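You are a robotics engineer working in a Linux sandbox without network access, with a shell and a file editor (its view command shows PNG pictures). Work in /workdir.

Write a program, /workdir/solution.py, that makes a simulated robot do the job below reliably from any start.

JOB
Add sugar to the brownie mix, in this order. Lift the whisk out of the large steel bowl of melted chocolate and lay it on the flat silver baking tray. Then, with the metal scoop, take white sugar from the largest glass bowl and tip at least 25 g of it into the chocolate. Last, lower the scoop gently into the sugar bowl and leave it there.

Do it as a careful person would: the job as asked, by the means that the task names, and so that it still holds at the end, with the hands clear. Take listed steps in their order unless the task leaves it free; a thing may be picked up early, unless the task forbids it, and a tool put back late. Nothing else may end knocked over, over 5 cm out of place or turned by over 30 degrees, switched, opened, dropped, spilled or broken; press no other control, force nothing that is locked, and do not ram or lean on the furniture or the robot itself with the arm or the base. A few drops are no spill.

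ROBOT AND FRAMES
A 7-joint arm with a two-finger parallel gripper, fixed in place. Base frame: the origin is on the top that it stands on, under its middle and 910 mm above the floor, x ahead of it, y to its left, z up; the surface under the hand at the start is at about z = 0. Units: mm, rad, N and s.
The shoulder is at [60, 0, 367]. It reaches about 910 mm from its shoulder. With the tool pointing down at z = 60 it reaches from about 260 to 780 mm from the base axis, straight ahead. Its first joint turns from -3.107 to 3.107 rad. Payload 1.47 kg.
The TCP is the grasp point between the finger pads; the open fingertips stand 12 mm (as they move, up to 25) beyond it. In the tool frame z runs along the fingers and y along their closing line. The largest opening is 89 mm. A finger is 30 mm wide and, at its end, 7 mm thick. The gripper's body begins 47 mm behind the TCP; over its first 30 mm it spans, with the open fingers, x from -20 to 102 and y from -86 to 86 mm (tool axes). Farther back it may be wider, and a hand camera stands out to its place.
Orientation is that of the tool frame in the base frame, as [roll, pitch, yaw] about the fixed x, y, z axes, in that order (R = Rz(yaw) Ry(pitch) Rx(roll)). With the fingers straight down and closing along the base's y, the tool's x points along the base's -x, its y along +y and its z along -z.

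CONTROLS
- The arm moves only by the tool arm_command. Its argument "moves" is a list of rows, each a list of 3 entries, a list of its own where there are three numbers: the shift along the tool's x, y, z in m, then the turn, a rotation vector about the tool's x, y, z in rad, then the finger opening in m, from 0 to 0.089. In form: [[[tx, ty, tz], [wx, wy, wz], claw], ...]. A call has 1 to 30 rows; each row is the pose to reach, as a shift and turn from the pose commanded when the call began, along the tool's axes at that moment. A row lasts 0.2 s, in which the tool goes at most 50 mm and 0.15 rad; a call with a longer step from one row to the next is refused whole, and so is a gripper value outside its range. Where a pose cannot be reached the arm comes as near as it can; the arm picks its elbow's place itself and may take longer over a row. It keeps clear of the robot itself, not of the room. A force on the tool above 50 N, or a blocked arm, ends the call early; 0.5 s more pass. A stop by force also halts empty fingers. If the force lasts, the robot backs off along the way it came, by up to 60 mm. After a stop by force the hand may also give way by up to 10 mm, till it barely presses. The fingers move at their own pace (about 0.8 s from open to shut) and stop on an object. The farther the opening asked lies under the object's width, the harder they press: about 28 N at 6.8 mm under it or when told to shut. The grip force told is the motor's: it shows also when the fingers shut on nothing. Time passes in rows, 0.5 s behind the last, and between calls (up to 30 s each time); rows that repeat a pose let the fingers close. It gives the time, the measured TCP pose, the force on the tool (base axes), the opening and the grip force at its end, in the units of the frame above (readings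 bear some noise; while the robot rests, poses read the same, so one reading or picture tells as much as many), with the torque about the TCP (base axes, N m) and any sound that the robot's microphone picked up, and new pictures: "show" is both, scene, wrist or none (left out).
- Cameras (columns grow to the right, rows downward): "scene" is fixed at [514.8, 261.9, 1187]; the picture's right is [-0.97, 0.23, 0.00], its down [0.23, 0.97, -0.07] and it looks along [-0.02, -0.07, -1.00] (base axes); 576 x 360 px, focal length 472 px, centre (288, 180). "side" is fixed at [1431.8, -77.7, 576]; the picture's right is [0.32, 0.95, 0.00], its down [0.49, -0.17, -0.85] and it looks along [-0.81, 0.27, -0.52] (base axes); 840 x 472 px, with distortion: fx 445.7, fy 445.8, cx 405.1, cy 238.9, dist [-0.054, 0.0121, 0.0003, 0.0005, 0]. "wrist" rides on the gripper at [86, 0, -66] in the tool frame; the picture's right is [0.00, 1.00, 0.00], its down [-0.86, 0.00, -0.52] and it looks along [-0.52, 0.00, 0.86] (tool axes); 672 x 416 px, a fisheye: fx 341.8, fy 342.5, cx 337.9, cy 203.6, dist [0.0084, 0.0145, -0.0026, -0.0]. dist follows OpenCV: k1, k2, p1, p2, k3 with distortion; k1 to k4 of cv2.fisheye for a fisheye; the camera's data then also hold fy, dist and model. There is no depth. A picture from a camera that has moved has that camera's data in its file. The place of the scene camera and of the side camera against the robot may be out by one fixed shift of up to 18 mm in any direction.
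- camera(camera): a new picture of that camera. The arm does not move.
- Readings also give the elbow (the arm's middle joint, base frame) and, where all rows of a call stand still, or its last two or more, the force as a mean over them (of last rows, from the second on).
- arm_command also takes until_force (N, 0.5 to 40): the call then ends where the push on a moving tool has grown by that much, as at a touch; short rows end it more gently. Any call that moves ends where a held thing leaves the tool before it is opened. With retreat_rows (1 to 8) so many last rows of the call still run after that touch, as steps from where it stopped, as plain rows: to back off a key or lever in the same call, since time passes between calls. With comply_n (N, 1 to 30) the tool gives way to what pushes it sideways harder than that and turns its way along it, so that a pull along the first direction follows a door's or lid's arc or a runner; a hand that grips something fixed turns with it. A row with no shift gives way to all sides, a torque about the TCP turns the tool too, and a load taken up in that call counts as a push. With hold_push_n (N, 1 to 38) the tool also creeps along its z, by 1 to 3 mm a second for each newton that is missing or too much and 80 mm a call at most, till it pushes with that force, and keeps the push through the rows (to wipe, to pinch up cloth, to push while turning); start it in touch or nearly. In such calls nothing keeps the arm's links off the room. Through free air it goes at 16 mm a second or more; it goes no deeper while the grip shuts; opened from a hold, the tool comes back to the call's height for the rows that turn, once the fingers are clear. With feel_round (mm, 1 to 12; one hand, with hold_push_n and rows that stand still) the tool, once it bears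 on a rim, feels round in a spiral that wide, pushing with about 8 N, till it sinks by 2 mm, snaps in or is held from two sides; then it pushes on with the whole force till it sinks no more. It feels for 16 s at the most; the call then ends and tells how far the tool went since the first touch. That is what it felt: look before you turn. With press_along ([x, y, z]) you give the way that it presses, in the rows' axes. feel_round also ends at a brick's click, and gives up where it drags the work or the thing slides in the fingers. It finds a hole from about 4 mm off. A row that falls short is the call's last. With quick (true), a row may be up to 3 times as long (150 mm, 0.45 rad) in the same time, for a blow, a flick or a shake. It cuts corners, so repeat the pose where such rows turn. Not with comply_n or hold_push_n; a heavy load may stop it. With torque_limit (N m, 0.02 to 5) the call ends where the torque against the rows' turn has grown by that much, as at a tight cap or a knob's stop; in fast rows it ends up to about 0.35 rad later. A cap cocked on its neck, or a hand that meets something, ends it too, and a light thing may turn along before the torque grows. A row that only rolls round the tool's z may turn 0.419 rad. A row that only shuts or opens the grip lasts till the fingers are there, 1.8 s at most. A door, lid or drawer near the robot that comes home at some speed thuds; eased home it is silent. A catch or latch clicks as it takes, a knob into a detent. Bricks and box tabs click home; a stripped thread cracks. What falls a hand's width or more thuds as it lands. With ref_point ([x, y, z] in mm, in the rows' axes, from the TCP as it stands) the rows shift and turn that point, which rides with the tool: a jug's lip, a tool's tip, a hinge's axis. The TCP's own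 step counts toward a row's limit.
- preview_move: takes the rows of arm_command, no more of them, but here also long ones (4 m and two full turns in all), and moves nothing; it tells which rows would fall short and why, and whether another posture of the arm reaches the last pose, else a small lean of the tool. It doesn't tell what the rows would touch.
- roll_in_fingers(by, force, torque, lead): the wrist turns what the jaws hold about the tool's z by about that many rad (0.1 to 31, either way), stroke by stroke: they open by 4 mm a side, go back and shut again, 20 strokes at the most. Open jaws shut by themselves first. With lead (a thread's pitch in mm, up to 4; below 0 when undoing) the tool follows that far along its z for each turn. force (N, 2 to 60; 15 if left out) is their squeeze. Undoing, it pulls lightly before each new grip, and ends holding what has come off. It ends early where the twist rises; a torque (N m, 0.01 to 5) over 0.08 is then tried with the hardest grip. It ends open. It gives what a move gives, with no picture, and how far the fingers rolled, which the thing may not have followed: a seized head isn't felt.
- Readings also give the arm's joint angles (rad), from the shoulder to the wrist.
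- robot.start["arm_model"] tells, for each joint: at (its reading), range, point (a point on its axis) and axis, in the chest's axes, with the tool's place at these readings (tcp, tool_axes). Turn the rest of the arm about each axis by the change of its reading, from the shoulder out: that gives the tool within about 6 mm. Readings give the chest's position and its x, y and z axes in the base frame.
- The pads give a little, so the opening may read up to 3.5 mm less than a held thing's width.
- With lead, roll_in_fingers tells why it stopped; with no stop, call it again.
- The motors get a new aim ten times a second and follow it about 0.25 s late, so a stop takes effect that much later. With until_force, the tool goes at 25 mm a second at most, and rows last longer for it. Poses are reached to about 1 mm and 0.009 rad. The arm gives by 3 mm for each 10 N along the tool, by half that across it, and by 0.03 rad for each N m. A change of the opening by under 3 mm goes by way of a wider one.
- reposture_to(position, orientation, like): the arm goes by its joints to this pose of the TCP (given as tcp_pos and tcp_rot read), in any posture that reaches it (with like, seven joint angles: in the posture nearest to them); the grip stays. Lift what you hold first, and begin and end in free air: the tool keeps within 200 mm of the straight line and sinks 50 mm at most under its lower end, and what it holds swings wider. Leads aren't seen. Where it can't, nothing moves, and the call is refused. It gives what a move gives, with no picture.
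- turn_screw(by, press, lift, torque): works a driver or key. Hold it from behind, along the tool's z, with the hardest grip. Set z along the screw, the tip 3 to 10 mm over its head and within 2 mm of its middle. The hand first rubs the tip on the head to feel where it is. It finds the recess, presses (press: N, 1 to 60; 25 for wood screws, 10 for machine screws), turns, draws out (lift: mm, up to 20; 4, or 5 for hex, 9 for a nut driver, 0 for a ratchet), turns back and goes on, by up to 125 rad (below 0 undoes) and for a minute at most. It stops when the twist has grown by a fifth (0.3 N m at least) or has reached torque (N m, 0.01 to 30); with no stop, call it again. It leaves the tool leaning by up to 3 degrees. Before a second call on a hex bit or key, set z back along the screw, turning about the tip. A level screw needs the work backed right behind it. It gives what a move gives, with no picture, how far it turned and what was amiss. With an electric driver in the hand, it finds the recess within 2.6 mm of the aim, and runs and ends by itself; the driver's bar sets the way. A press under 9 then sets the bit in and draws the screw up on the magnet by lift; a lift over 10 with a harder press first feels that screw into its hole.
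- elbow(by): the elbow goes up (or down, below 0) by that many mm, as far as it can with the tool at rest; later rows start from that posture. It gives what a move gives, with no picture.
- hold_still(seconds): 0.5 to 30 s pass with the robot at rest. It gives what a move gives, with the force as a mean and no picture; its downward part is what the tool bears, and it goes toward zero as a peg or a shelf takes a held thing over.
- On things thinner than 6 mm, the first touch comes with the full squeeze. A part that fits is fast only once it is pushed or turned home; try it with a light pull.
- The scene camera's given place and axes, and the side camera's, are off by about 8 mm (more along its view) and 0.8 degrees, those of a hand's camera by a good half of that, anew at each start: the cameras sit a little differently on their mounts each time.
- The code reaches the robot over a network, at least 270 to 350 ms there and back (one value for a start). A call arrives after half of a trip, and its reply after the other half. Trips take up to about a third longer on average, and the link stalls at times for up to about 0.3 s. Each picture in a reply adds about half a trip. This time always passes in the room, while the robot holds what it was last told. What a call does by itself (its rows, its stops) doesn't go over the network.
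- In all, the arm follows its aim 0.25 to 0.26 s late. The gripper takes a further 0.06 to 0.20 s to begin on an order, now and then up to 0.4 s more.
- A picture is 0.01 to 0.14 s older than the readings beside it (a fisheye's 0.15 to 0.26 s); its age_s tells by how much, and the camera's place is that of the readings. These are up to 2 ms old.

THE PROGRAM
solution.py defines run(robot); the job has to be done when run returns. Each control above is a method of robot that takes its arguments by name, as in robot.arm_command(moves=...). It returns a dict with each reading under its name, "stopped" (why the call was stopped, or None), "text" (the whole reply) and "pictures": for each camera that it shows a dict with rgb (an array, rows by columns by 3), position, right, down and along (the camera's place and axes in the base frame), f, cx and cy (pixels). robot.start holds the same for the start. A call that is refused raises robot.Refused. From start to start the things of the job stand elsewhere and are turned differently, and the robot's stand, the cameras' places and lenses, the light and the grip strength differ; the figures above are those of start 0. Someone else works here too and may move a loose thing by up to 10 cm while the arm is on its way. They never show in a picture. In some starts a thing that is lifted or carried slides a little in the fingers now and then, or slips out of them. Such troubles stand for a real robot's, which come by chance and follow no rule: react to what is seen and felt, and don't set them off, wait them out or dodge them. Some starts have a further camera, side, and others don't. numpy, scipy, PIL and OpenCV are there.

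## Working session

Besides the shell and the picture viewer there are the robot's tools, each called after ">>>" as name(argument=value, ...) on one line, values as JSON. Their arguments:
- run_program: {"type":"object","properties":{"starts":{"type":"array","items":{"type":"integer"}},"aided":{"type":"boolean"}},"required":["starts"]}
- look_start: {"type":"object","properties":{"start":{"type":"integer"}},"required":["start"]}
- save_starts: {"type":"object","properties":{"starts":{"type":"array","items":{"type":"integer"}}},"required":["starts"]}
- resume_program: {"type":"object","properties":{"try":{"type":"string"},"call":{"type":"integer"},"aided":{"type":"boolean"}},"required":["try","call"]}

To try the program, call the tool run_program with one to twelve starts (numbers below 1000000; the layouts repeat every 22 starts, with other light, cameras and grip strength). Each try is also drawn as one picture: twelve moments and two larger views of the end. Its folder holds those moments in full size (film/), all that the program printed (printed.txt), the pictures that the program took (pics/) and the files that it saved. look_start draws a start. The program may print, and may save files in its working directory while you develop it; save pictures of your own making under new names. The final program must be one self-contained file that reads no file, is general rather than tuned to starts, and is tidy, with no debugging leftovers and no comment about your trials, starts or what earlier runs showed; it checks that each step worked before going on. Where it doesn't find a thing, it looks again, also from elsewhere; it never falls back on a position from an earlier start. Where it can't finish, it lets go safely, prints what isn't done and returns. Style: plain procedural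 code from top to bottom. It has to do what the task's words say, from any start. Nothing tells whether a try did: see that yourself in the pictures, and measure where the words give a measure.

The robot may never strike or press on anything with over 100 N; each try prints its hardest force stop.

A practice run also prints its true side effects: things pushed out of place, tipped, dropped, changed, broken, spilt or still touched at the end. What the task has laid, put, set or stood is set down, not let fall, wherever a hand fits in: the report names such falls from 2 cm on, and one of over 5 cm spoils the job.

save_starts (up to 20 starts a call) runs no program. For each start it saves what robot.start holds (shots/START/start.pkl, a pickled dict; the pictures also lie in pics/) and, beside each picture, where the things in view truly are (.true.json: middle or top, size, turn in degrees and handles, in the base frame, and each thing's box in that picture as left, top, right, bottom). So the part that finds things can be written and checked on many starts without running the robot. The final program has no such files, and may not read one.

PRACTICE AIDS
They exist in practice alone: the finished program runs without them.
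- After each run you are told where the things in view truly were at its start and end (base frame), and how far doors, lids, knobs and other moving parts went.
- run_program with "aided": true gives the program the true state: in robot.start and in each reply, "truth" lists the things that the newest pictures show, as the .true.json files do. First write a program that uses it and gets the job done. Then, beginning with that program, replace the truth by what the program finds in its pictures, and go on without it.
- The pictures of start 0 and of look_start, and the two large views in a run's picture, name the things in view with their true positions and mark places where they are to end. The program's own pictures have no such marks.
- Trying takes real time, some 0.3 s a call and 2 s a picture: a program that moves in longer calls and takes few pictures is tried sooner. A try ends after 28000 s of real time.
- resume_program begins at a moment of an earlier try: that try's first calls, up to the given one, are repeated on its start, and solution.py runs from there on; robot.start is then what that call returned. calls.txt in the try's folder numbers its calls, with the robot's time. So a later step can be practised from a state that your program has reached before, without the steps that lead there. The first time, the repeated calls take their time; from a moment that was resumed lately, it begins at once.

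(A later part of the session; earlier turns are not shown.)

```bash
cd /workdir; ls; sed -n 1,330p main.py
```

```text
a.png
ba.py
base.py
data
dbg.py
e1.py
e2.py
e3.py
e4.py
e5.py
e6.py
kin.py
lsd.py
lst.py
main.py
main_v0.py
mont.py
p1.py
p2.py
pics
reach.py
res.py
runs
shd.py
shots
showd.py
solution.py
start0
t1.py
t10.py
t2.py
t3.py
t4.py
t5.py
t6.py
t7.py
t8.py
t9.py
tst.py
vis0.py
x1.py
x2.py
x3.py
x4.py
"""Adds sugar to the brownie mix.

The whisk goes from the steel bowl onto the baking tray, a scoop of sugar goes into the chocolate,
and the scoop is left in the sugar bowl. Things are found by matching their outlines to the edges
in the pictures. Units are mm, rad and N; a pose is a pair (place, axes).
"""
from itertools import product

import cv2
import numpy as np
from scipy.spatial.transform import Rotation

rad = np.radians
UP = np.array([0.0, 0.0, 1.0])
ORIGIN = (np.zeros(3), np.eye(3))
FINGERS_DOWN = np.diag([1.0, -1.0, -1.0])   # the tool's axes in those of a thing held from above
OPEN = 89
TRAVEL_HEIGHT = 250
RIM_HEIGHT = 106
SCOOP_TIP = np.array([148.0, 0.0, -18.0])
WHISK_MIDDLE = np.array([115.0, 0.0, 0.0])
WHISK_LEVER = 230                           # from the grip to where the wires bear
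ENOUGH_GRAMS = 40                           # 25 g and a margin for the noise of the force sensor
LOOKOUTS = np.array([(450, 0, 0), (700, 280, 0), (330, 280, 0), (750, -80, 0), (400, -280, 0)], float)

# Ways of the scoop's tip: (mm beyond the bowl's middle, height, degrees nose down).
HOVER = (85, 175, -14)
DIP = [(20, 160, 20), (-41, 130, 57), (-41, 55, 57)]
DIG = [(-41, 8, 57), (1, 8, 42), (52, 8, 30), (70, 12, 26), (82, 21, 21), (94, 35, 13), (102, 52, 5),
       (106, 72, 0), (110, 100, -8)]
POUR = [(0, 140, 0), (-10, 105, 20), (-20, 85, 45), (-20, 85, 70), (-20, 95, 95)]

state = {}   # the robot, its newest reading, what it holds and how, and its camera's calibration
where = {}   # the pose in which each thing was last seen


# ---------------------------------------------------------------- geometry

def unit(vector):
    return np.asarray(vector, float) / np.linalg.norm(vector)


def heading(angle):
    return np.array([np.cos(angle), np.sin(angle), 0.0])


def attitude(yaw, pitch=0.0, roll=0.0):
    """Axes of a thing that heads along yaw with its nose down by pitch."""
    return Rotation.from_euler("ZYX", [yaw, pitch, roll]).as_matrix()


def angles(axes):
    """Yaw, pitch and roll: the inverse of attitude."""
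    return Rotation.from_matrix(axes).as_euler("ZYX")


def compose(outer, inner):
    return outer[0] + outer[1] @ inner[0], outer[1] @ inner[1]


def inverse(pose):
    return -pose[1].T @ pose[0], pose[1].T


def placed(pose, points):
    return pose[0] + np.asarray(points, float) @ pose[1].T


def shifted(pose, by):
    return pose[0] + by, pose[1]


def gap(a, b):
    """Distance between two places, seen from above."""
    return np.linalg.norm((a - b)[..., :2], axis=-1)


def from_shoulder(place):
    """Bearing and distance of a place from the shoulder, seen from above."""
    return np.arctan2(place[1], place[0] - 60), np.hypot(place[0] - 60, place[1])


def box(xs, ys, zs):
    return np.array([(x, y, z) for x in xs for y in ys for z in zs], float)


# ---------------------------------------------------------------- outlines of the things

def outline(lines, step):
    """Points along polylines, each with a second point that gives the line's direction."""
    pairs = []
    for line in lines:
        line = np.array(line, float)
        length = np.r_[0, np.cumsum(np.linalg.norm(np.diff(line, axis=0), axis=1))]
        count = max(1, round(length[-1] / step))
        along = (np.arange(count) + 0.5) * length[-1] / count
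        pairs.append([np.column_stack([np.interp(s, length, c) for c in line.T]) for s in (along, along + 0.5)])
    return np.concatenate(pairs, axis=1)


def mirrored(*lines):
    return [np.array(line) * [1, side, 1] for line in lines for side in (1, -1)]


def ring(radius, z):
    return [radius * heading(a) + z * UP for a in np.linspace(0, 2 * np.pi, 181)]


def rectangle(x, y, z):
    return mirrored([(20 - x, y, z), (x - 20, y, z)], [(x, 0, z), (x, y - 20, z)], [(-x, 0, z), (-x, y - 20, z)])


# Bowls and tray have their origin on the counter. The two tools have it in the handle, where they
# are gripped, with x toward the working end. "rest" is the height and pitch of a thing that lies on
# the counter, "doubt" is what a search leaves open (mm and degrees, along and about its own axes),
# "filling" tells whether a bowl's contents are light or dark, and "sure" is the score that counts.
THINGS = {
    "steel bowl": dict(
        shape=outline([ring(149, 105), ring(138, 106), ring(110, 45)], 8),
        rest=(0, 0), yaws=[0], doubt=(8, 8, 0, 0, 0, 0), filling=-1, sure=0.4, radius=150),
    "sugar bowl": dict(
        shape=outline([ring(126, 106), ring(121.3, 106), ring(98, 37)], 8),
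        rest=(0, 0), yaws=[0], doubt=(8, 8, 0, 0, 0, 0), filling=1, sure=0.4, radius=128),
    "tray": dict(
        shape=outline(rectangle(191, 134, 18) + rectangle(177.5, 118, 4), 8),
        rest=(0, 0), yaws=range(-90, 90, 6), doubt=(8, 8, 0, 0, 0, 3), sure=0.45),
    "scoop": dict(
        shape=outline(mirrored(
            [(17, 0, 10), (17, 35, 10)],
            [(17, 35, 10), (65, 37, 11), (100, 37.5, 8.5), (127.5, 34, -5), (141, 21.5, -11.5), SCOOP_TIP],
            [(0, 7.6, 0), (-14, 8.1, 0.5), (-33, 10, 3.8), (-51, 10.9, 6.3), (-66, 9, 9), (-71.5, 0, 12)]), 3),
        rest=(23.5, 0), yaws=range(0, 360, 10), doubt=(8, 8, 0, 12, 0, 5), sure=0.56),
    "whisk": dict(
        shape=np.concatenate([
            outline(mirrored([(-42, 12.3, 0), (35, 12.4, 0), (70, 11, 0), (102, 8.5, 0)]), 3),
            outline(mirrored([(-47, 0, 0), (-46, 9, 0)]), 1.2),
            outline(mirrored([(110, 8, 0), (190, 30, 0), (215, 34, 0)]), 6)], axis=1),
        rest=(17, -4.6), yaws=range(0, 360, 6), doubt=(8, 8, 0, 0, 0, 4), sure=0.62),
}

# How a tool is gripped: the opening on the way in, the hand's lean toward the working end, how far
# the TCP stays above the handle's axis, the lowest the fingers may go, the places along the handle,
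# what a look from close by may still correct, and how far the fingers slide forward before they shut.
GRIPS = {
    "whisk": dict(claw=OPEN, lean=10, above=8, floor=7, along=(0, -14, -28), doubt=(0, 3, 0, 0, 0, 2), slide=0),
    "scoop": dict(claw=38, lean=0, above=4, floor=2.5, along=(0,), doubt=(3, 3, 0, 5, 0, 2), slide=8),
}
HAND_BODY = np.vstack([box([-38, 0, 38], [-51, 0, 51], [-75, -110, -150]),
                       box([-60], [-35, 0, 35], [-75, -125]), box([70, 105], [-18, 18], [-60, -100])])
OPEN_FINGERS = outline(mirrored(
    [(16, 50.8, -2), (16, 50.8, 8)], [(16, 50, 9), (16, 46, 9)],
    [(13, 44.5, 10.4), (-13, 44.5, 10.4)], [(-14.6, 44.5, 8), (-14.6, 44.5, -20)]), 1.2)


def finger_parts(opening):
    """Corners of the pads and knuckles in the tool frame."""
    tip = np.interp(opening, [30, 45, 60, OPEN], [25, 23.7, 21, 12.3])
    inner = opening / 2
    pad = box([-16, 16], [inner, inner + 8], [tip, tip - 40])
    knuckle = np.vstack([box([-20, 20], [inner, inner + 20], [tip - 40]),
                         box([-20, 20], [inner, 52 + 0.43 * opening], [tip - 76])])
    return mirrored(pad, knuckle)


# ---------------------------------------------------------------- pictures

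def project(view, points):
    """Pixels (column, row) of points in the base frame."""
    place, axes = view["pose"]
    x, y, z = np.moveaxis(((points - place) @ axes).astype(np.float32), -1, 0)
    if view.get("model") == "fisheye":
        k = view["dist"]
        off_axis = np.hypot(x, y) + 1e-6
        t = np.arctan2(off_axis, z)
        scale = t * (1 + t**2 * (k[0] + t**2 * (k[1] + t**2 * k[2]))) / off_axis
    else:
        scale = 1 / np.maximum(z, 1)
    return np.stack([view["cx"] + view["f"] * x * scale, view["cy"] + view.get("fy", view["f"]) * y * scale], -1)


def sample(image, pixels):
    return cv2.remap(image, pixels.astype(np.float32), None, cv2.INTER_LINEAR)


def thin_edges(logs):
    """Edges of brightness or colour, one pixel wide, as vectors of twice their angle and at most 1 long."""
    layers = np.dstack([logs.mean(2), 1.5 * (logs[..., 0] - logs[..., 2])])
    gx = cv2.Sobel(layers, cv2.CV_32F, 1, 0, scale=1 / 8)
    gy = cv2.Sobel(layers, cv2.CV_32F, 0, 1, scale=1 / 8)
    edges = np.dstack([(gx * gx - gy * gy).sum(2), (2 * gx * gy).sum(2)])
    power = np.linalg.norm(edges, axis=2)
    angle = np.arctan2(edges[..., 1], edges[..., 0]) / 2
    across = np.dstack([np.cos(angle), np.sin(angle)])
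    pixels = np.dstack(np.indices(power.shape)[::-1])
    crest = (power >= sample(power, pixels + across)) & (power > sample(power, pixels - across))
    return edges * (crest / (power + 0.03**2))[..., None].astype(np.float32)


def blurred_edges(view, blur):
    edges = cv2.GaussianBlur(view["edges"] * view["free"][..., None], (0, 0), blur) * np.float32(2.5 * blur)
    return edges / np.maximum(1, np.linalg.norm(edges, axis=2, keepdims=True))


def camera_pose(picture):
    return np.array(picture["position"], float), np.column_stack([picture[k] for k in ("right", "down", "along")])


def make_view(picture, pose):
    """A picture with its camera's pose, its edges and a mask of what is not hidden."""
    logs = np.log(cv2.GaussianBlur(picture["rgb"].astype(np.float32), (0, 0), 0.9) + 20)
    return dict(picture, pose=pose, light=logs.mean(2), edges=thin_edges(logs),
                free=np.ones(logs.shape[:2], np.float32))


def hide(view, points):
    hull = cv2.convexHull(project(view, points).astype(np.int32))
    cv2.fillConvexPoly(view["free"], hull, 0)
    cv2.polylines(view["free"], [hull], True, 0, 8)


def in_sight(view, points):
    return sample(view["free"], project(view, points[None]))[0] > 0.5


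def agreement(view, edges, shape, places, axes):
    """For each of many poses, how well the picture's edges bear out the shape (1 at best)."""
    a, b = (project(view, places[:, None] + points @ axes.transpose(0, 2, 1)) for points in shape)
    dx, dy = np.moveaxis(b - a, -1, 0)
    seen = sample(edges, a)
    return ((seen[..., 0] * (dy * dy - dx * dx) - seen[..., 1] * 2 * dx * dy) / (dx * dx + dy * dy + 1e-9)).mean(1)


def fit(view, shape, pose, doubt):
    """Score and pose of the best match near a pose, by ever narrower random trials on ever sharper edges."""
    shape = shape[:, in_sight(view, placed(pose, shape[0]))]
    if shape.shape[1] < 20:
        return 0.0, pose
    pixels_per_mm = view["f"] / np.linalg.norm(placed(pose, shape[0]) - view["pose"][0], axis=1).mean()
    widest = np.clip(0.6 * max(doubt[:3]) * pixels_per_mm, 1.2, 14)
    doubt = np.r_[doubt[:3], rad(doubt[3:])]

    def poses(trials):
        steps = trials * doubt
        return placed(pose, steps[:, :3]), pose[1] @ Rotation.from_rotvec(steps[:, 3:]).as_matrix()

    mean, spread = np.zeros(6), np.eye(6)
    for blur in np.geomspace(widest, max(1.2, 0.6 * pixels_per_mm), 4):
        edges = blurred_edges(view, blur)
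        for _ in range(4):
            trials = state["random"].multivariate_normal(mean, spread, 150) * (doubt > 0)
            scores = agreement(view, edges, shape, *poses(trials)) - 0.003 * (trials**2).sum(1)
            best = trials[np.argsort(-scores)[:15]]
            spread = 0.3 * spread + 0.7 * (best - mean).T @ (best - mean) / len(best)
            mean = best.mean(0)
    places, axes = poses(mean[None])
    return agreement(view, edges, shape, places, axes)[0] - 0.003 * mean @ mean, (places[0], axes[0])


def best_of(matches):
    return max(matches, key=lambda match: match[0])


def filling_fits(view, name, pose):
    """The share of a bowl's contents that looks as light or as dark as it should."""
    points = placed(pose, ring(35, 40) + ring(70, 40))
    points = points[in_sight(view, points)]
    if not len(points):
        return 0.0
    light = sample(view["light"], project(view, points[None])) - np.median(view["light"][view["free"] > 0])
    return np.mean(light * THINGS[name]["filling"] > 0)


def search(view, name, candidates):
    """Score and pose of a thing, given groups of candidate poses: (many places, their common axes)."""
    thing = THINGS[name]
    sparse = thing["shape"][:, ::thing["shape"].shape[1] // 40]
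    places = np.vstack([group for group, _ in candidates])
    owner = np.repeat(np.arange(len(candidates)), [len(group) for group, _ in candidates])
    edges = blurred_edges(view, 5 * view["f"] / np.linalg.norm(places.mean(0) - view["pose"][0]))
    scores = np.concatenate([agreement(view, edges, sparse, group, axes[None]) for group, axes in candidates])
    matches = []
    for _ in range(5):
        i = scores.argmax()
        scores[gap(places, places[i]) < 20] = -1
        score, pose = fit(view, thing["shape"], (places[i], candidates[owner[i]][1]), thing["doubt"])
        score *= min(1, in_sight(view, placed(pose, sparse[0])).mean() / view.get("share", 0.7))
        if "filling" in thing and "share" not in view:
            score *= min(1, filling_fits(view, name, pose) / 0.6)
        matches.append((score, pose))
    return best_of(matches)


def grid(centre, reach, z):
    steps = np.arange(-reach, reach + 1, 10)
    return box(centre[0] + steps, centre[1] + steps, [z])


def lying(name, centre, reach):
    """Candidate poses of a thing that lies on the counter."""
    z, pitch = THINGS[name]["rest"]
    places = grid(centre, reach, z)
    return [(places, attitude(rad(yaw), rad(pitch))) for yaw in THINGS[name]["yaws"]]


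def leaning_whisk(bowl):
    """Candidate poses of the whisk with its wires on the bowl's bottom and its handle on the rim."""
    candidates = []
    for yaw in rad(np.arange(0, 360, 4)):
        rim = np.array([bowl + 119.5 * UP - 139 * heading(yaw + skew) for skew in rad(np.arange(-36, 37, 3))])
        for overhang in range(-10, 61, 7):
            axes = attitude(yaw, np.arcsin(78 / (WHISK_LEVER - overhang)))
            candidates.append((rim - overhang * axes[:, 0], axes))
    return candidates


def leaning_scoop(bowl):
    """Candidate poses of the scoop with its lip in the sugar and its handle toward the rim."""
    return [(grid(bowl - 70 * heading(yaw), 40, 35 + 148 * np.sin(pitch)), attitude(yaw, pitch))
            for yaw in rad(np.arange(0, 360, 10)) for pitch in rad([14, 22, 30])]


def calibrate(picture):
    """Finds how the wrist camera really sits from where the open fingers show in the pictures so far."""
    state["finger pictures"].append(picture["rgb"])
    view = make_view(dict(picture, rgb=np.mean(state["finger pictures"], axis=0)), ORIGIN)
    fingers = placed(inverse(state["mount"]), OPEN_FINGERS)
    score, pose = best_of(fit(view, fingers, (depth * UP, np.eye(3)), (4, 4, 4, 0.3, 0.3, 0.3))
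                          for depth in (-10, -4, 0, 4, 10))
    if score > 0.6:
        state["mount error"] = inverse(pose)
```

```bash
cd /workdir; sed -n 330,860p main.py
```

```text
        state["mount error"] = inverse(pose)


def wrist_view():
    picture = state["robot"].camera(camera="wrist")["pictures"]["wrist"]
    if opening() > OPEN - 2 and len(state["finger pictures"]) < 4:
        calibrate(picture)
    view = make_view(picture, compose(camera_pose(picture), state["mount error"]))
    view["tool"] = compose(camera_pose(picture), inverse(state["mount"]))
    for part in finger_parts(opening()):
        hide(view, placed(view["tool"], part))
    return view


def scene_view(reply):
    picture = reply["pictures"]["scene"]
    return make_view(picture, camera_pose(picture))


# ---------------------------------------------------------------- the arm

def tool():
    reading = state["reading"]
    return np.array(reading["tcp_pos"], float), Rotation.from_euler("xyz", reading["tcp_rot"]).as_matrix()


def opening():
    return state["reading"]["opening"]


def forward(joints):
    """The tool's pose at these joint angles, and a point and direction of each joint's axis."""
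    arm = state["arm"]
    turns = Rotation.from_rotvec(arm["axis"] * (joints - arm["at"])[:, None]).as_matrix()
    link, points, axes = (arm["chest"], np.eye(3)), [], []
    for point, axis, turn in zip(arm["point"], arm["axis"], turns):
        points.append(placed(link, point))
        axes.append(link[1] @ axis)
        link = compose(link, (point - turn @ point, turn))
    return compose(link, (arm["tcp"], arm["tool_axes"].T)), np.array(points), np.array(axes)


def solve_joints(pose, joints):
    """Miss in mm and joint angles for a tool pose, with the elbow up and the joints off their stops."""
    low, high = state["arm"]["range"].T
    for turn in range(80):
        reached, points, axes = forward(joints)
        error = np.r_[(pose[0] - reached[0]) / 300, Rotation.from_matrix(pose[1] @ reached[1].T).as_rotvec()]
        jacobian = np.vstack([np.cross(axes, reached[0] - points).T / 300, axes.T])
        damped = jacobian.T @ np.linalg.inv(jacobian @ jacobian.T + 1e-3 * np.eye(6))
        ease = np.clip(joints, low + 0.35, high - 0.35) - joints
        ease[2] -= 0.3 * joints[2]
        step = damped @ error + (turn < 65) * (np.eye(7) - damped @ jacobian) @ ease
        joints = np.clip(joints + step / max(1, np.abs(step).max() / 0.3), low + 0.03, high - 0.03)
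    return 300 * np.linalg.norm(error), joints


def posture(pose):
    """Miss in mm and joint angles of the most natural posture for a tool pose."""
    bearing = from_shoulder(pose[0])[0]
    wrist = (bearing - np.arctan2(-pose[1][0, 1], pose[1][1, 1])) % (2 * np.pi) - np.pi
    seeds = [np.array([bearing, 0.2, 0, 2, 0, 1, np.clip(last, -2.8, 2.8)])
             for last in (wrist, wrist - np.sign(wrist) * 2 * np.pi) if abs(last) < 3.8]
    return min((solve_joints(pose, seed) for seed in seeds),
               key=lambda found: found[0] + abs(found[1][2]) + 0.3 * abs(found[1][6]))


def reachable(pose):
    """Whether the arm gets to a tool pose with a little to spare."""
    bearing, distance = from_shoulder(pose[0])
    return posture(shifted(pose, heading(bearing) * (10 if distance > 450 else -10)))[0] < 1.5


def within_reach(pose):
    """The tool pose, drawn toward the shoulder if it is too far out."""
    inward = -heading(from_shoulder(pose[0])[0])
    for distance in range(0, 200, 10):
        if reachable(shifted(pose, distance * inward)):
            return shifted(pose, distance * inward)
    raise RuntimeError("a place is out of reach")


def note(reading):
    """Takes in the reply to a move and makes sure that a held thing is still between the fingers."""
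    state["reading"] = reading
    name = state["held"]
    if name and opening() < 8:
        state["held"] = None
        where[name] = compose(tool(), state["hold"])
        raise RuntimeError(f"the {name} is not in the fingers")


def move(poses, step=40, turn=0.12, touch=None):
    """Leads the tool straight through poses, at most step and turn per row. A push of touch N ends it: True."""
    way = [tool()]
    for goal in poses:
        last = way[-1]
        spin = Rotation.from_matrix(last[1].T @ goal[1]).as_rotvec()
        count = int(max(np.linalg.norm(goal[0] - last[0]) / step, np.linalg.norm(spin) / turn)) + 1
        way += [(last[0] + share * (goal[0] - last[0]), last[1] @ Rotation.from_rotvec(share * spin).as_matrix())
                for share in np.arange(1, count + 1) / count]
    size = min(30, int(2.9 / turn))
    for first in range(1, len(way), size):
        part = way[first:first + size]
        rows = [[(shift / 1000).tolist(), Rotation.from_matrix(axes).as_rotvec().tolist(), state["claw"] / 1000]
                for shift, axes in (compose(inverse(tool()), pose) for pose in part)]
        note(state["robot"].arm_command(moves=rows, **({"until_force": touch} if touch else {})))
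        if state["reading"]["stopped"] and touch:
            return True
        if state["reading"]["stopped"] or np.linalg.norm(tool()[0] - part[-1][0]) > 12:
            raise RuntimeError(f"the arm fell short ({state['reading']['stopped'] or 'out of reach'})")
    return False


def set_fingers(width):
    state["claw"] = width
    note(state["robot"].arm_command(moves=[[[0, 0, 0], [0, 0, 0], width / 1000]] * 2))


def drawn_back(pose, distance):
    return shifted(pose, -distance * pose[1][:, 2])


def raised_to(pose, height):
    return shifted(pose, max(0, height - pose[0][2]) * UP)


def swing_to(pose):
    """Goes to a tool pose by the joints."""
    note(state["robot"].reposture_to(position=pose[0].tolist(), like=posture(pose)[1].tolist(),
                                     orientation=Rotation.from_matrix(pose[1]).as_euler("xyz").tolist()))


def travel(pose):
    """Goes to a tool pose above everything on the counter, turning the wrist whichever way it must."""
    if tool()[0][2] < TRAVEL_HEIGHT - 30:
        move([within_reach(raised_to(tool(), TRAVEL_HEIGHT))], step=25)
    above = within_reach(raised_to(pose, TRAVEL_HEIGHT))
    try:
        swing_to(above)
    except state["robot"].Refused:
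        swing_to((np.array([450.0, 0.0, 420.0]), FINGERS_DOWN))
        swing_to(above)
    if np.linalg.norm(pose[0] - tool()[0]) > 5:
        move([pose], step=30)


def carry(pose):
    """Takes a held thing smoothly to a tool pose; the wrist swings round only where it would run out of turn."""
    here = tool()
    if abs(posture(pose)[1][6] - state["reading"]["joint angles"][6]) > 2.6:
        return travel(pose)
    spin = Rotation.from_matrix(here[1].T @ pose[1]).as_rotvec()
    halfway = (here[0] + pose[0]) / 2, here[1] @ Rotation.from_rotvec(spin / 2).as_matrix()
    move([within_reach(halfway), pose], step=22, turn=0.09)


def holding(pose):
    """The tool pose that gives the held thing this pose."""
    return compose(pose, inverse(state["hold"]))


def weight(seconds):
    """What the hand bears in grams, but for the sensor's offset."""
    note(state["robot"].hold_still(seconds=seconds))
    return -state["reading"]["mean force"][2] / 9.81e-3


def back_off():
    """Gets a low hand clear: upward with a held thing, backward without one."""
    if state["held"]:
        move([within_reach(shifted(tool(), max(0, 140 - lowest_held()) * UP))], step=10)
    elif tool()[0][2] < TRAVEL_HEIGHT - 30:
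        move([drawn_back(tool(), 50)], step=15)
        move([within_reach(drawn_back(tool(), 90))])


def lowest_held():
    return placed(compose(tool(), state["hold"]), THINGS[state["held"]]["shape"][0])[:, 2].min() - 15


def release(width):
    where[state["held"]] = compose(tool(), state["hold"])
    state["held"] = None
    set_fingers(width)
    back_off()


# ---------------------------------------------------------------- finding things

def middle(name, pose):
    return placed(pose, THINGS[name]["shape"][0].mean(0))


def look_down(place):
    """Brings the wrist camera over a place, or as near to that as is easy for the arm."""
    if opening() < OPEN - 2:
        set_fingers(OPEN)
    bearing, distance = from_shoulder(place)
    short = distance - np.clip(distance, 300, 740)
    axes = attitude(bearing - np.pi / 2) @ attitude(0, 0, np.arctan2(short, 470)) @ FINGERS_DOWN
    travel(compose((np.r_[place[:2], 470] - short * heading(bearing), axes), inverse(state["mount"])))


def spot(name, place):
    """The pose of a thing around a place in a new wrist picture, or None."""
    view = wrist_view()
    if state["held"]:
        hide(view, placed(compose(view["tool"], state["hold"]), THINGS[state["held"]]["shape"][0]))
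        view["share"] = 0.25
    score, pose = search(view, name, lying(name, place, 120 if state["held"] else 280))
    matches = [(score - THINGS[name]["sure"], pose)]
    for leaner, bowl, candidates in (("whisk", "steel bowl", leaning_whisk), ("scoop", "sugar bowl", leaning_scoop)):
        if name == leaner and gap(where[bowl][0], place) < 250:
            score, pose = search(view, name, candidates(where[bowl][0]))
            matches.append((score - 0.48, pose))
    margin, pose = best_of(matches)
    return pose if margin > 0 else None


def glimpse(name, view):
    """Notes where the scene camera sees a thing, if it does."""
    score, pose = search(view, name, lying(name, (580, 120), 450))
    if score > 0.45:
        where[name] = pose
    return score > 0.45


def guesses(name):
    """Where to look: where the thing was, then by turns where the scene camera sees it and all over the counter."""
    if name in where:
        yield middle(name, where[name])
    for place in LOOKOUTS:
        if glimpse(name, scene_view(state["robot"].camera(camera="scene"))):
            yield middle(name, where[name])
        yield place


def locate(name, go_over=look_down):
    """Finds a thing from right above it; go_over takes the hand over a place."""
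    for place in guesses(name):
        for _ in range(3):
            go_over(place)
            pose = spot(name, place)
            if pose is None:
                break
            where[name] = pose
            if gap(middle(name, pose), place) < 60:
                return
            place = middle(name, pose)
    raise RuntimeError(f"the {name} is not to be seen")


# ---------------------------------------------------------------- picking up

def clearance(points):
    """The least distance of some points from the walls of the two bowls."""
    return min(np.maximum(np.abs(gap(points, where[bowl][0]) - THINGS[bowl]["radius"] + 8) - 8,
                          points[:, 2] - RIM_HEIGHT).min() for bowl in ("steel bowl", "sugar bowl") if bowl in where)


def plan_grip(name):
    """The tool's pose in the frame of a thing: as upright as the bowls and the arm's reach allow."""
    grip, (place, axes) = GRIPS[name], where[name]
    hand = np.vstack(finger_parts(grip["claw"]) + finger_parts(20) + [HAND_BODY])
    level = attitude(*angles(axes)[:2])
    options = []
    for along, roll, lean in product(grip["along"], (0, -10, 10, -20, 20, -30, 30), (0, 12, -12)):
        turned = level @ attitude(0, 0, rad(roll)) @ attitude(0, -rad(grip["lean"] + lean)) @ FINGERS_DOWN
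        pose = drawn_back((place + along * level[:, 0], turned), grip["above"])
        pose = drawn_back(pose, max(0, grip["floor"] - placed(pose, hand)[:, 2].min()) / -turned[2, 2])
        room = min(10, clearance(placed(pose, hand)))
        options.append((room - 0.15 * abs(roll) - 0.25 * abs(lean) - 0.1 * abs(along), pose))
    for _, pose in sorted(options, key=lambda option: -option[0]):
        if reachable(pose) and reachable(drawn_back(pose, 110)):
            return compose(inverse(where[name]), pose)
    raise RuntimeError(f"the {name} is out of reach")


def confirm(name):
    """Makes sure from close by that a thing is still where it was, and corrects its pose."""
    score, pose = fit(wrist_view(), THINGS[name]["shape"], where[name], GRIPS[name]["doubt"])
    if score < 0.4:
        raise RuntimeError(f"the {name} is no longer where it was")
    where[name] = pose


def pick_up(name):
    """Grips a tool that has just been located, looking again on the way down."""
    grip = GRIPS[name]
    plan = plan_grip(name)
    behind = shifted(plan, [-1.5 * grip["slide"], 0, 0])
    travel(drawn_back(compose(where[name], behind), 110))
    set_fingers(grip["claw"])
    confirm(name)
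    plan = plan_grip(name)
    behind = shifted(plan, [-1.5 * grip["slide"], 0, 0])
    move([drawn_back(compose(where[name], behind), 60)], step=15)
    confirm(name)
    goal = compose(where[name], behind)
    if move([goal], step=5, touch=5) and np.linalg.norm(tool()[0] - goal[0]) > 6:
        raise RuntimeError(f"the hand met something on its way to the {name}")
    confirm(name)
    state["hold"] = inverse(plan)
    if grip["slide"]:
        state["claw"] = 24
        move([compose(where[name], shifted(plan, [0.7 * grip["slide"], 0, 0]))], step=3)
    state["held"], state["taken at"] = name, tool()
    set_fingers(0)


# ---------------------------------------------------------------- the whisk

def whisk_on_tray():
    ends = placed(compose(inverse(where["tray"]), where["whisk"]), [(-45, 0, 0), (265, 0, 0)])
    return np.all(np.abs(ends) < (185, 125, 60))


def whisk_over_tray(place, height, pitch):
    """The tool pose that holds the whisk over a place, along the tray's diagonal."""
    yaw = angles(where["tray"][1])[0] + rad(26)
    grip = np.r_[place[:2], height] - WHISK_MIDDLE[0] * heading(yaw)
    return within_reach(holding((grip, attitude(yaw, pitch))))


def lift_whisk():
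    """Draws the whisk out slowly, so that it flings no chocolate, and lets it drip."""
    place, axes = state["hold"]
    state["hold"] = place, FINGERS_DOWN @ attitude(0, angles(FINGERS_DOWN @ axes)[1])
    move([within_reach(shifted(tool(), 60 * UP))], step=5)
    back_off()
    weight(3)


def lay_whisk():
    """Lowers the whisk till its wires touch the tray, then its handle too, and lets go."""
    locate("tray", lambda place: carry(whisk_over_tray(place, 165, 0)))
    place, pitch = where["tray"][0], 0.0
    move([whisk_over_tray(place, 85, pitch)], step=20)
    for _ in range(4):
        if not move([whisk_over_tray(place, 5, pitch)], step=3, touch=2):
            raise RuntimeError("the whisk did not touch the tray")
        height = compose(tool(), state["hold"])[0][2]
        if height < 32:
            return release(55)
        pitch -= min(height - 25, 50) / WHISK_LEVER
        move([whisk_over_tray(place, height, pitch)], step=5, turn=0.04)
    raise RuntimeError("the whisk does not come down on the tray")


def move_whisk():
    if not state["held"]:
        locate("tray")
        locate("steel bowl")
        where.setdefault("whisk", where["steel bowl"])
        locate("whisk")
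        if whisk_on_tray():
            return
        pick_up("whisk")
        lift_whisk()
    lay_whisk()
    locate("tray")
    locate("whisk")
    if not whisk_on_tray():
        raise RuntimeError("the whisk is not on the tray")


# ---------------------------------------------------------------- the sugar

def scoop_way(place, way, bearing=-90):
    """Tool poses that lead the scoop's tip along a way over a place, heading at a bearing from the arm's line."""
    yaw = from_shoulder(place)[0] + rad(bearing)
    poses = []
    for beyond, height, pitch in way:
        axes = attitude(yaw, rad(pitch))
        poses.append(holding((np.r_[place[:2], height] + beyond * heading(yaw) - axes @ SCOOP_TIP, axes)))
    return poses


def see_hold():
    """Finds how the scoop sits in the fingers now."""
    view = wrist_view()
    expected = compose(view["tool"], state["hold"])
    score, pose = best_of(
        fit(view, THINGS["scoop"]["shape"], (expected[0], expected[1] @ attitude(0, rad(pitch))), (3, 1.5, 3, 8, 5, 2))
        for pitch in (0, 10, -10, 20))
    if score > 0.45:
        state["hold"] = compose(inverse(view["tool"]), pose)


def hover(place):
    """Brings the scoop over a place with its nose up, so that nothing falls out."""
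    see_hold()
    carry(within_reach(scoop_way(place, [HOVER])[0]))
    see_hold()


def take_scoop():
    locate("sugar bowl")
    locate("scoop")
    pick_up("scoop")
    back_off()
    see_hold()
    travel(scoop_way(where["sugar bowl"][0], [HOVER])[0])


def fill_scoop():
    """Digs through the sugar and up the bowl's far side, till the scoop has got heavier."""
    for _ in range(3):
        locate("sugar bowl", hover)
        place = where["sugar bowl"][0]
        top = scoop_way(place, [HOVER])
        move(top, step=15)
        empty = weight(8)
        move(scoop_way(place, DIP), step=22)
        if move(scoop_way(place, DIG), step=5, turn=0.04, touch=20):
            raise RuntimeError("the scoop met something hard in the sugar bowl")
        move(top, step=8, turn=0.05)
        if weight(8) - empty > 25:
            return
    raise RuntimeError("the scoop takes up no sugar")


def pour():
    """Tips the scoop out low over the chocolate and tells how many grams left it."""
    locate("steel bowl", hover)
    bowl = where["steel bowl"][0]
    for nearer, bearing in product((20, 45), (-90, -110, -130)):
        place = bowl - nearer * heading(from_shoulder(bowl)[0])
        top, way = scoop_way(place, [HOVER]), scoop_way(place, POUR, bearing)
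        if all(reachable(pose) for pose in top + way):
            break
    else:
        raise RuntimeError("the chocolate is out of reach")
    move(top, step=15)
    full = weight(15)
    move(way, step=12, turn=0.06)
    weight(1.5)
    move(way[-2::-1] + top, step=20, turn=0.1)
    return full - weight(15)


def add_sugar():
    for _ in range(4):
        if not state["held"]:
            take_scoop()
        fill_scoop()
        state["grams"] += pour()
        if state["grams"] >= ENOUGH_GRAMS:
            return
    raise RuntimeError("too little sugar has gone into the chocolate")


def scoop_in_bowl():
    return gap(middle("scoop", where["scoop"]), where["sugar bowl"][0]) < 90


def leave_scoop():
    if not state["held"]:
        locate("scoop")
        if scoop_in_bowl():
            return
        take_scoop()
    locate("sugar bowl", hover)
    above, low, down = scoop_way(where["sugar bowl"][0], [(65, 130, 10), (65, 70, 20), (65, 10, 20)])
    move([above, low], step=15, turn=0.08)
    move([down], step=3, touch=2)
    release(GRIPS["scoop"]["claw"])
    locate("scoop")
    if not scoop_in_bowl():
        raise RuntimeError("the scoop is not in the sugar bowl")


# ---------------------------------------------------------------- the job

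def begin(robot):
    start = robot.start
    arm = {key: np.array(start["arm_model"][key], float) for key in ("at", "range", "point", "axis", "tcp", "tool_axes")}
    arm["axis"] /= np.linalg.norm(arm["axis"], axis=1, keepdims=True)
    arm["chest"] = np.array(start["chest position"], float)
    state.update(robot=robot, reading=start, arm=arm, claw=OPEN, held=None, grams=0.0, random=np.random.default_rng(0))
    state["mount"] = compose(inverse(tool()), camera_pose(start["pictures"]["wrist"]))
    state["mount error"], state["finger pictures"] = ORIGIN, [start["pictures"]["wrist"]["rgb"]]
    where.clear()
    view = scene_view(start)
    for name in ("tray", "steel bowl", "sugar bowl", "scoop"):
        glimpse(name, view)


def succeeds(step, tries):
    """Runs a step, and after a trouble again from a safe height."""
    for attempt in range(tries):
        try:
            if attempt:
                back_off()
            step()
            return True
        except (RuntimeError, state["robot"].Refused) as trouble:
            print("Trouble:", trouble)
    return False


def let_go():
    """Sets a held thing down where it was taken from, and gets the hand clear."""
    back_off()
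    if state["held"]:
        carry(within_reach(shifted(state["taken at"], 140 * UP)))
        move([shifted(state["taken at"], -5 * UP)], step=4, touch=3)
        release(GRIPS[state["held"]]["claw"])


def run(robot):
    begin(robot)
    steps = [(move_whisk, "laying the whisk on the tray"),
             (add_sugar, "tipping 25 g of sugar into the chocolate"),
             (leave_scoop, "leaving the scoop in the sugar bowl")]
    for number, (step, _) in enumerate(steps):
        if not succeeds(step, 6):
            succeeds(let_go, 2)
            print("Not done:", "; ".join(words for _, words in steps[number:]))
            return
    print(f"Done: about {state['grams']:.0f} g of sugar went into the chocolate.")
```

```bash
cd /workdir; cat dbg.py; echo -----; cat res.py; echo -----; cat x2.py; echo ------; cat x4.py; echo -----; cat lsd.py shd.py; ls runs
```

```text
# ================================================================ debugging wrapper (not part of the final program)
import pickle, time
np.set_printoptions(precision=0, suppress=True, linewidth=170)
D = dict(data=[], T={}, t0=time.time())
NAMES = {'steel balloon whisk': 'whisk', 'baking sheet': 'tray', 'flour scoop': 'scoop', 'large glass bowl of sugar': 'sugar bowl', 'large steel mixing bowl': 'steel bowl'}
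def _truth(r):
    for t in r.get('truth') or []:
        k = NAMES.get(t['name'])
        if k: D['T'][k] = dict(t, c=np.array(t.get('centre', t.get('top')), float))
class Proxy:
    def __init__(self, robot): self.r = robot; self.start = robot.start; self.Refused = robot.Refused
    def __getattr__(self, k): return getattr(self.r, k)
    def camera(self, camera):
        r = self.r.camera(camera=camera); _truth(r)
        import inspect
        tag = '/'.join(f.function for f in inspect.stack()[2:7] if not f.function.startswith('_') and f.function != '<lambda>')
        D['data'].append(dict(tag=tag, cam=camera, pic=r['pictures'][camera], T=dict(D['T']), pose=tool(), opening=opening(), held=state['held'], hold=state.get('hold'), where=dict(where), mount=state['mount'], merr=state['mount error'], clock=state['reading']['clock']))
        return r
def _err(name, pose):
    t = D['T'].get(name)
    if not t: return ''
    c = placed(pose, {'whisk': [115, 0, 0], 'scoop': [37, 1.5, -2.5]}.get(name, [0, 0, 0]))
    return str((c - t['c'])[:3 if name in GRIPS else 2])
LINE = []
def _flush(tag):
    print('%s t=%.0f r=%.0f' % (tag, state['reading']['clock'], time.time() - D['t0']), ' '.join(LINE)); LINE.clear()
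_search0 = search
def search(view, name, candidates):
    s, p = _search0(view, name, candidates)
    if 'tool' in view and VERBOSE: LINE.append('%s:%.2f%s' % (name[:5], s, _err(name, p) if s > .4 else ''))
    return s, p
_weight0 = weight
def weight(seconds):
    w = _weight0(seconds)
    if seconds > 5: LINE.append('W%.0f' % w)
    return w
def _wrap(name):
    f = globals()[name]
    def _g(*a):
        try: return f(*a)
        finally:
            if state['held'] and name == 'pick_up': LINE.append('op%.1f hold%s%s' % (opening(), state['hold'][0], np.degrees(angles(FINGERS_DOWN @ state['hold'][1]))))
            if state['held'] == 'scoop' and name != 'pick_up': LINE.append('hold%s' % np.degrees(angles(FINGERS_DOWN @ state['hold'][1]))[1:])
            _flush(name)
    globals()[name] = _g
for _n in ('pick_up', 'lay_whisk', 'fill_scoop', 'pour', 'leave_scoop'): _wrap(_n)
_release0 = release
def release(w):
    LINE.append('release z%.0f F%s' % (tool()[0][2], np.array(state['reading']['wrist_force']))); _release0(w)
VERBOSE = True
_run0 = run
def run(robot):
    _truth(robot.start)
    try: _run0(Proxy(robot))
    finally: pickle.dump(D['data'], open('data.pkl', 'wb'))
-----


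def restore(robot, run_name, index):
    e = pickle.load(open(f'/workdir/runs/{run_name}/data.pkl', 'rb'))[index]
    start = pickle.load(open('/workdir/shots/%d/start.pkl' % int(run_name.split('start')[1]), 'rb'))
    arm = {key: np.array(start["arm_model"][key], float) for key in ("at", "range", "point", "axis", "tcp", "tool_axes")}
    arm["axis"] /= np.linalg.norm(arm["axis"], axis=1, keepdims=True)
    arm["chest"] = np.array(start["chest position"], float)
    state.update(robot=Proxy(robot), reading=robot.start, arm=arm, claw=0 if e['held'] else OPEN, held=e['held'], hold=e['hold'], grams=0.0, random=np.random.default_rng(0), mount=e['mount'])
    state["mount error"], state["finger pictures"] = e['merr'], [0] * 4
    where.update(e['where'])
    if 'tcp_pos' not in robot.start: state['reading'] = robot.hold_still(seconds=.5)
def pic(*cams):
    for c in cams: state['robot'].camera(camera=c)
-----
VERBOSE = False
_flush = lambda tag: LINE.clear()
def start_no(robot):
    return min(range(22), key=lambda s: np.linalg.norm(np.array(pickle.load(open(f'/workdir/shots/{s}/start.pkl','rb'))['tcp_pos']) - robot.start['tcp_pos']))
def dig():
    locate("sugar bowl", hover)
    place = where["sugar bowl"][0]
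    move(scoop_way(place, DIP), step=22)
    move(scoop_way(place, DIG), step=5, turn=0.04, touch=20)
    move(scoop_way(place, [HOVER]), step=8, turn=0.05)
def dump():
    place = where["sugar bowl"][0]
    way = scoop_way(place, [HOVER,(30,150,-10),(0,115,20),(-10,80,45),(-10,70,70),(0,75,92)])
    move(way, step=12, turn=.06); weight(1); move(way[-2::-1], step=20, turn=.1)
def tip(W, step, turn):
    bowl = where["steel bowl"][0]
    hover(bowl)
    for nearer, bearing in product((20, 45, 60), (-90, -110, -130)):
        place = bowl - nearer * heading(from_shoulder(bowl)[0])
        top, way = scoop_way(place, [HOVER]), scoop_way(place, W, bearing)
        if all(reachable(pose) for pose in top + way): break
    move(top + way[:2], step=12, turn=.06)
    move(way[2:], step=step, turn=turn); weight(1)
    move(way[-2::-1] + top, step=20, turn=0.1)
    return nearer, bearing
def run(robot):
    _truth(robot.start); v = start_no(robot) % 6
    begin(Proxy(robot))
    succeeds(move_whisk, 4); succeeds(take_scoop, 4)
    for k in range(3):
        dig()
        if v == 0: r = tip(POUR, 12, .06)
        if v == 1: r = dump()
        if v == 2: hover(where["steel bowl"][0]); hover(where["sugar bowl"][0]); r = dump()
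        if v == 3: r = tip([(0,140,0),(0,95,18),(-15,60,35),(-30,57,70),(-40,62,95)], 6, .025)
        if v == 4: r = tip([(0,140,0),(45,105,20),(20,75,40),(-20,70,60),(-45,75,95)], 6, .03)
        if v == 5: r = tip([(0,150,0),(-10,140,20),(-20,140,45),(-20,140,70),(-20,140,95)], 20, .12)
    print('variant', v, r)
    try: leave_scoop_once()
    finally: pickle.dump(D['data'], open('data.pkl', 'wb'))
def leave_scoop_once():
    locate("sugar bowl", hover)
    above, low, down = scoop_way(where["sugar bowl"][0], [(65, 130, 10), (65, 70, 20), (65, 10, 20)])
    move([above, low], step=15, turn=0.08)
    move([down], step=3, touch=2)
    state["held"], p = None, compose(tool(), state["hold"]); where['scoop'] = p
    set_fingers(38); pic('wrist'); move([drawn_back(tool(), 60)], step=15); pic('wrist'); move([drawn_back(tool(), 90)]); pic('wrist')
    look_down(where["sugar bowl"][0]); pic('wrist')
------
VERBOSE = False
def run(robot):
    _truth(robot.start); begin(Proxy(robot))
    su, st = D['T']['sugar bowl']['c'], D['T']['steel bowl']['c']
    state['hold'] = (np.array([0, 0, 4.]), FINGERS_DOWN @ attitude(0, 0, rad(-8)))
    f = open('log.txt', 'w')
    def go(tag, poses, **k):
        for i, p in enumerate(poses):
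            try: move([p], **k)
            except RuntimeError as e: print(tag, i, [l for l in state['reading']['text'].split('\n') if 'reach' in l], file=f)
            print(tag, i, np.round(state['reading']['joint angles'], 2).tolist(), np.round(posture(p)[1], 2).tolist(), state['reading']['elbow'], file=f, flush=True)
    travel(scoop_way(su, [HOVER])[0]); set_fingers(18)
    way = scoop_way(su, DIP + DIG + [HOVER])
    rows = [[(s / 1000).tolist(), Rotation.from_matrix(a).as_rotvec().tolist(), .018] for s, a in (compose(inverse(tool()), p) for p in way)]
    r = robot.preview_move(moves=rows); print({k: v for k, v in r.items() if k != 'pictures'}, file=f)
    pl = st - 30 * heading(from_shoulder(st)[0])
    P = [(u, z + 60, t) for u, z, t in POUR]
    for k in range(2):
        go('top', scoop_way(su, [HOVER]))
        go('dip', scoop_way(su, DIP), step=22)
        go('dig', scoop_way(su, DIG[1:3] + DIG[5:6] + DIG[-1:] + [HOVER]), step=8, turn=.05)
        go('carry', scoop_way((su + pl) / 2, [HOVER]) + scoop_way(pl, [(85, 220, -14)]), step=22)
        go('pour', scoop_way(pl, P[2:] + P[2:3] + [(85, 220, -14)], -100), step=20, turn=.1)
        go('back', scoop_way((su + pl) / 2, [HOVER]), step=22)
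-----
import sys,pickle
for i,e in enumerate(pickle.load(open(f'runs/{sys.argv[1]}/data.pkl','rb'))[:int(sys.argv[2]) if len(sys.argv)>2 else 40]): print(i,e['cam'],e['tag'],e['held'],'%.0f'%e['clock'],e['pose'][0])
import sys,pickle,numpy as np,cv2
from vis0 import stack,save
cols,sc=int(sys.argv[1]),float(sys.argv[2]); ims=[]
for a in sys.argv[3:]:
    run,idx=a.split(':'); D=pickle.load(open(f'runs/{run}/data.pkl','rb'))
    for i in idx.split(','):
        e=D[int(i)]
        im=cv2.resize(e['pic']['rgb'],None,fx=sc,fy=sc,interpolation=cv2.INTER_AREA if sc<1 else cv2.INTER_CUBIC); cv2.putText(im,f'{run} {i} {e["tag"][:30]}',(3,14),0,.45,(255,0,0),1); ims.append(im)
save('/tmp/a.png',stack(ims,cols))
003_start0
004_start0
005_start0
006_start1
006_start3
007_start3
008_start4
009_start1
009_start2
009_start3
009_start5
010_start0
010_start10
010_start11
010_start12
010_start13
010_start14
010_start15
010_start4
010_start6
010_start7
010_start8
010_start9
011_start10
012_start10
013_start10
014_start10
015_start0
015_start11
015_start16
015_start17
016_start0
017_start0
018_start0
019_start0
020_start0
021_start0
021_start1
021_start10
021_start11
021_start2
021_start3
021_start4
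021_start5
021_start6
021_start7
021_start8
021_start9
022_start0
023_start10
024_start10
025_start0
025_start3
025_start6
```

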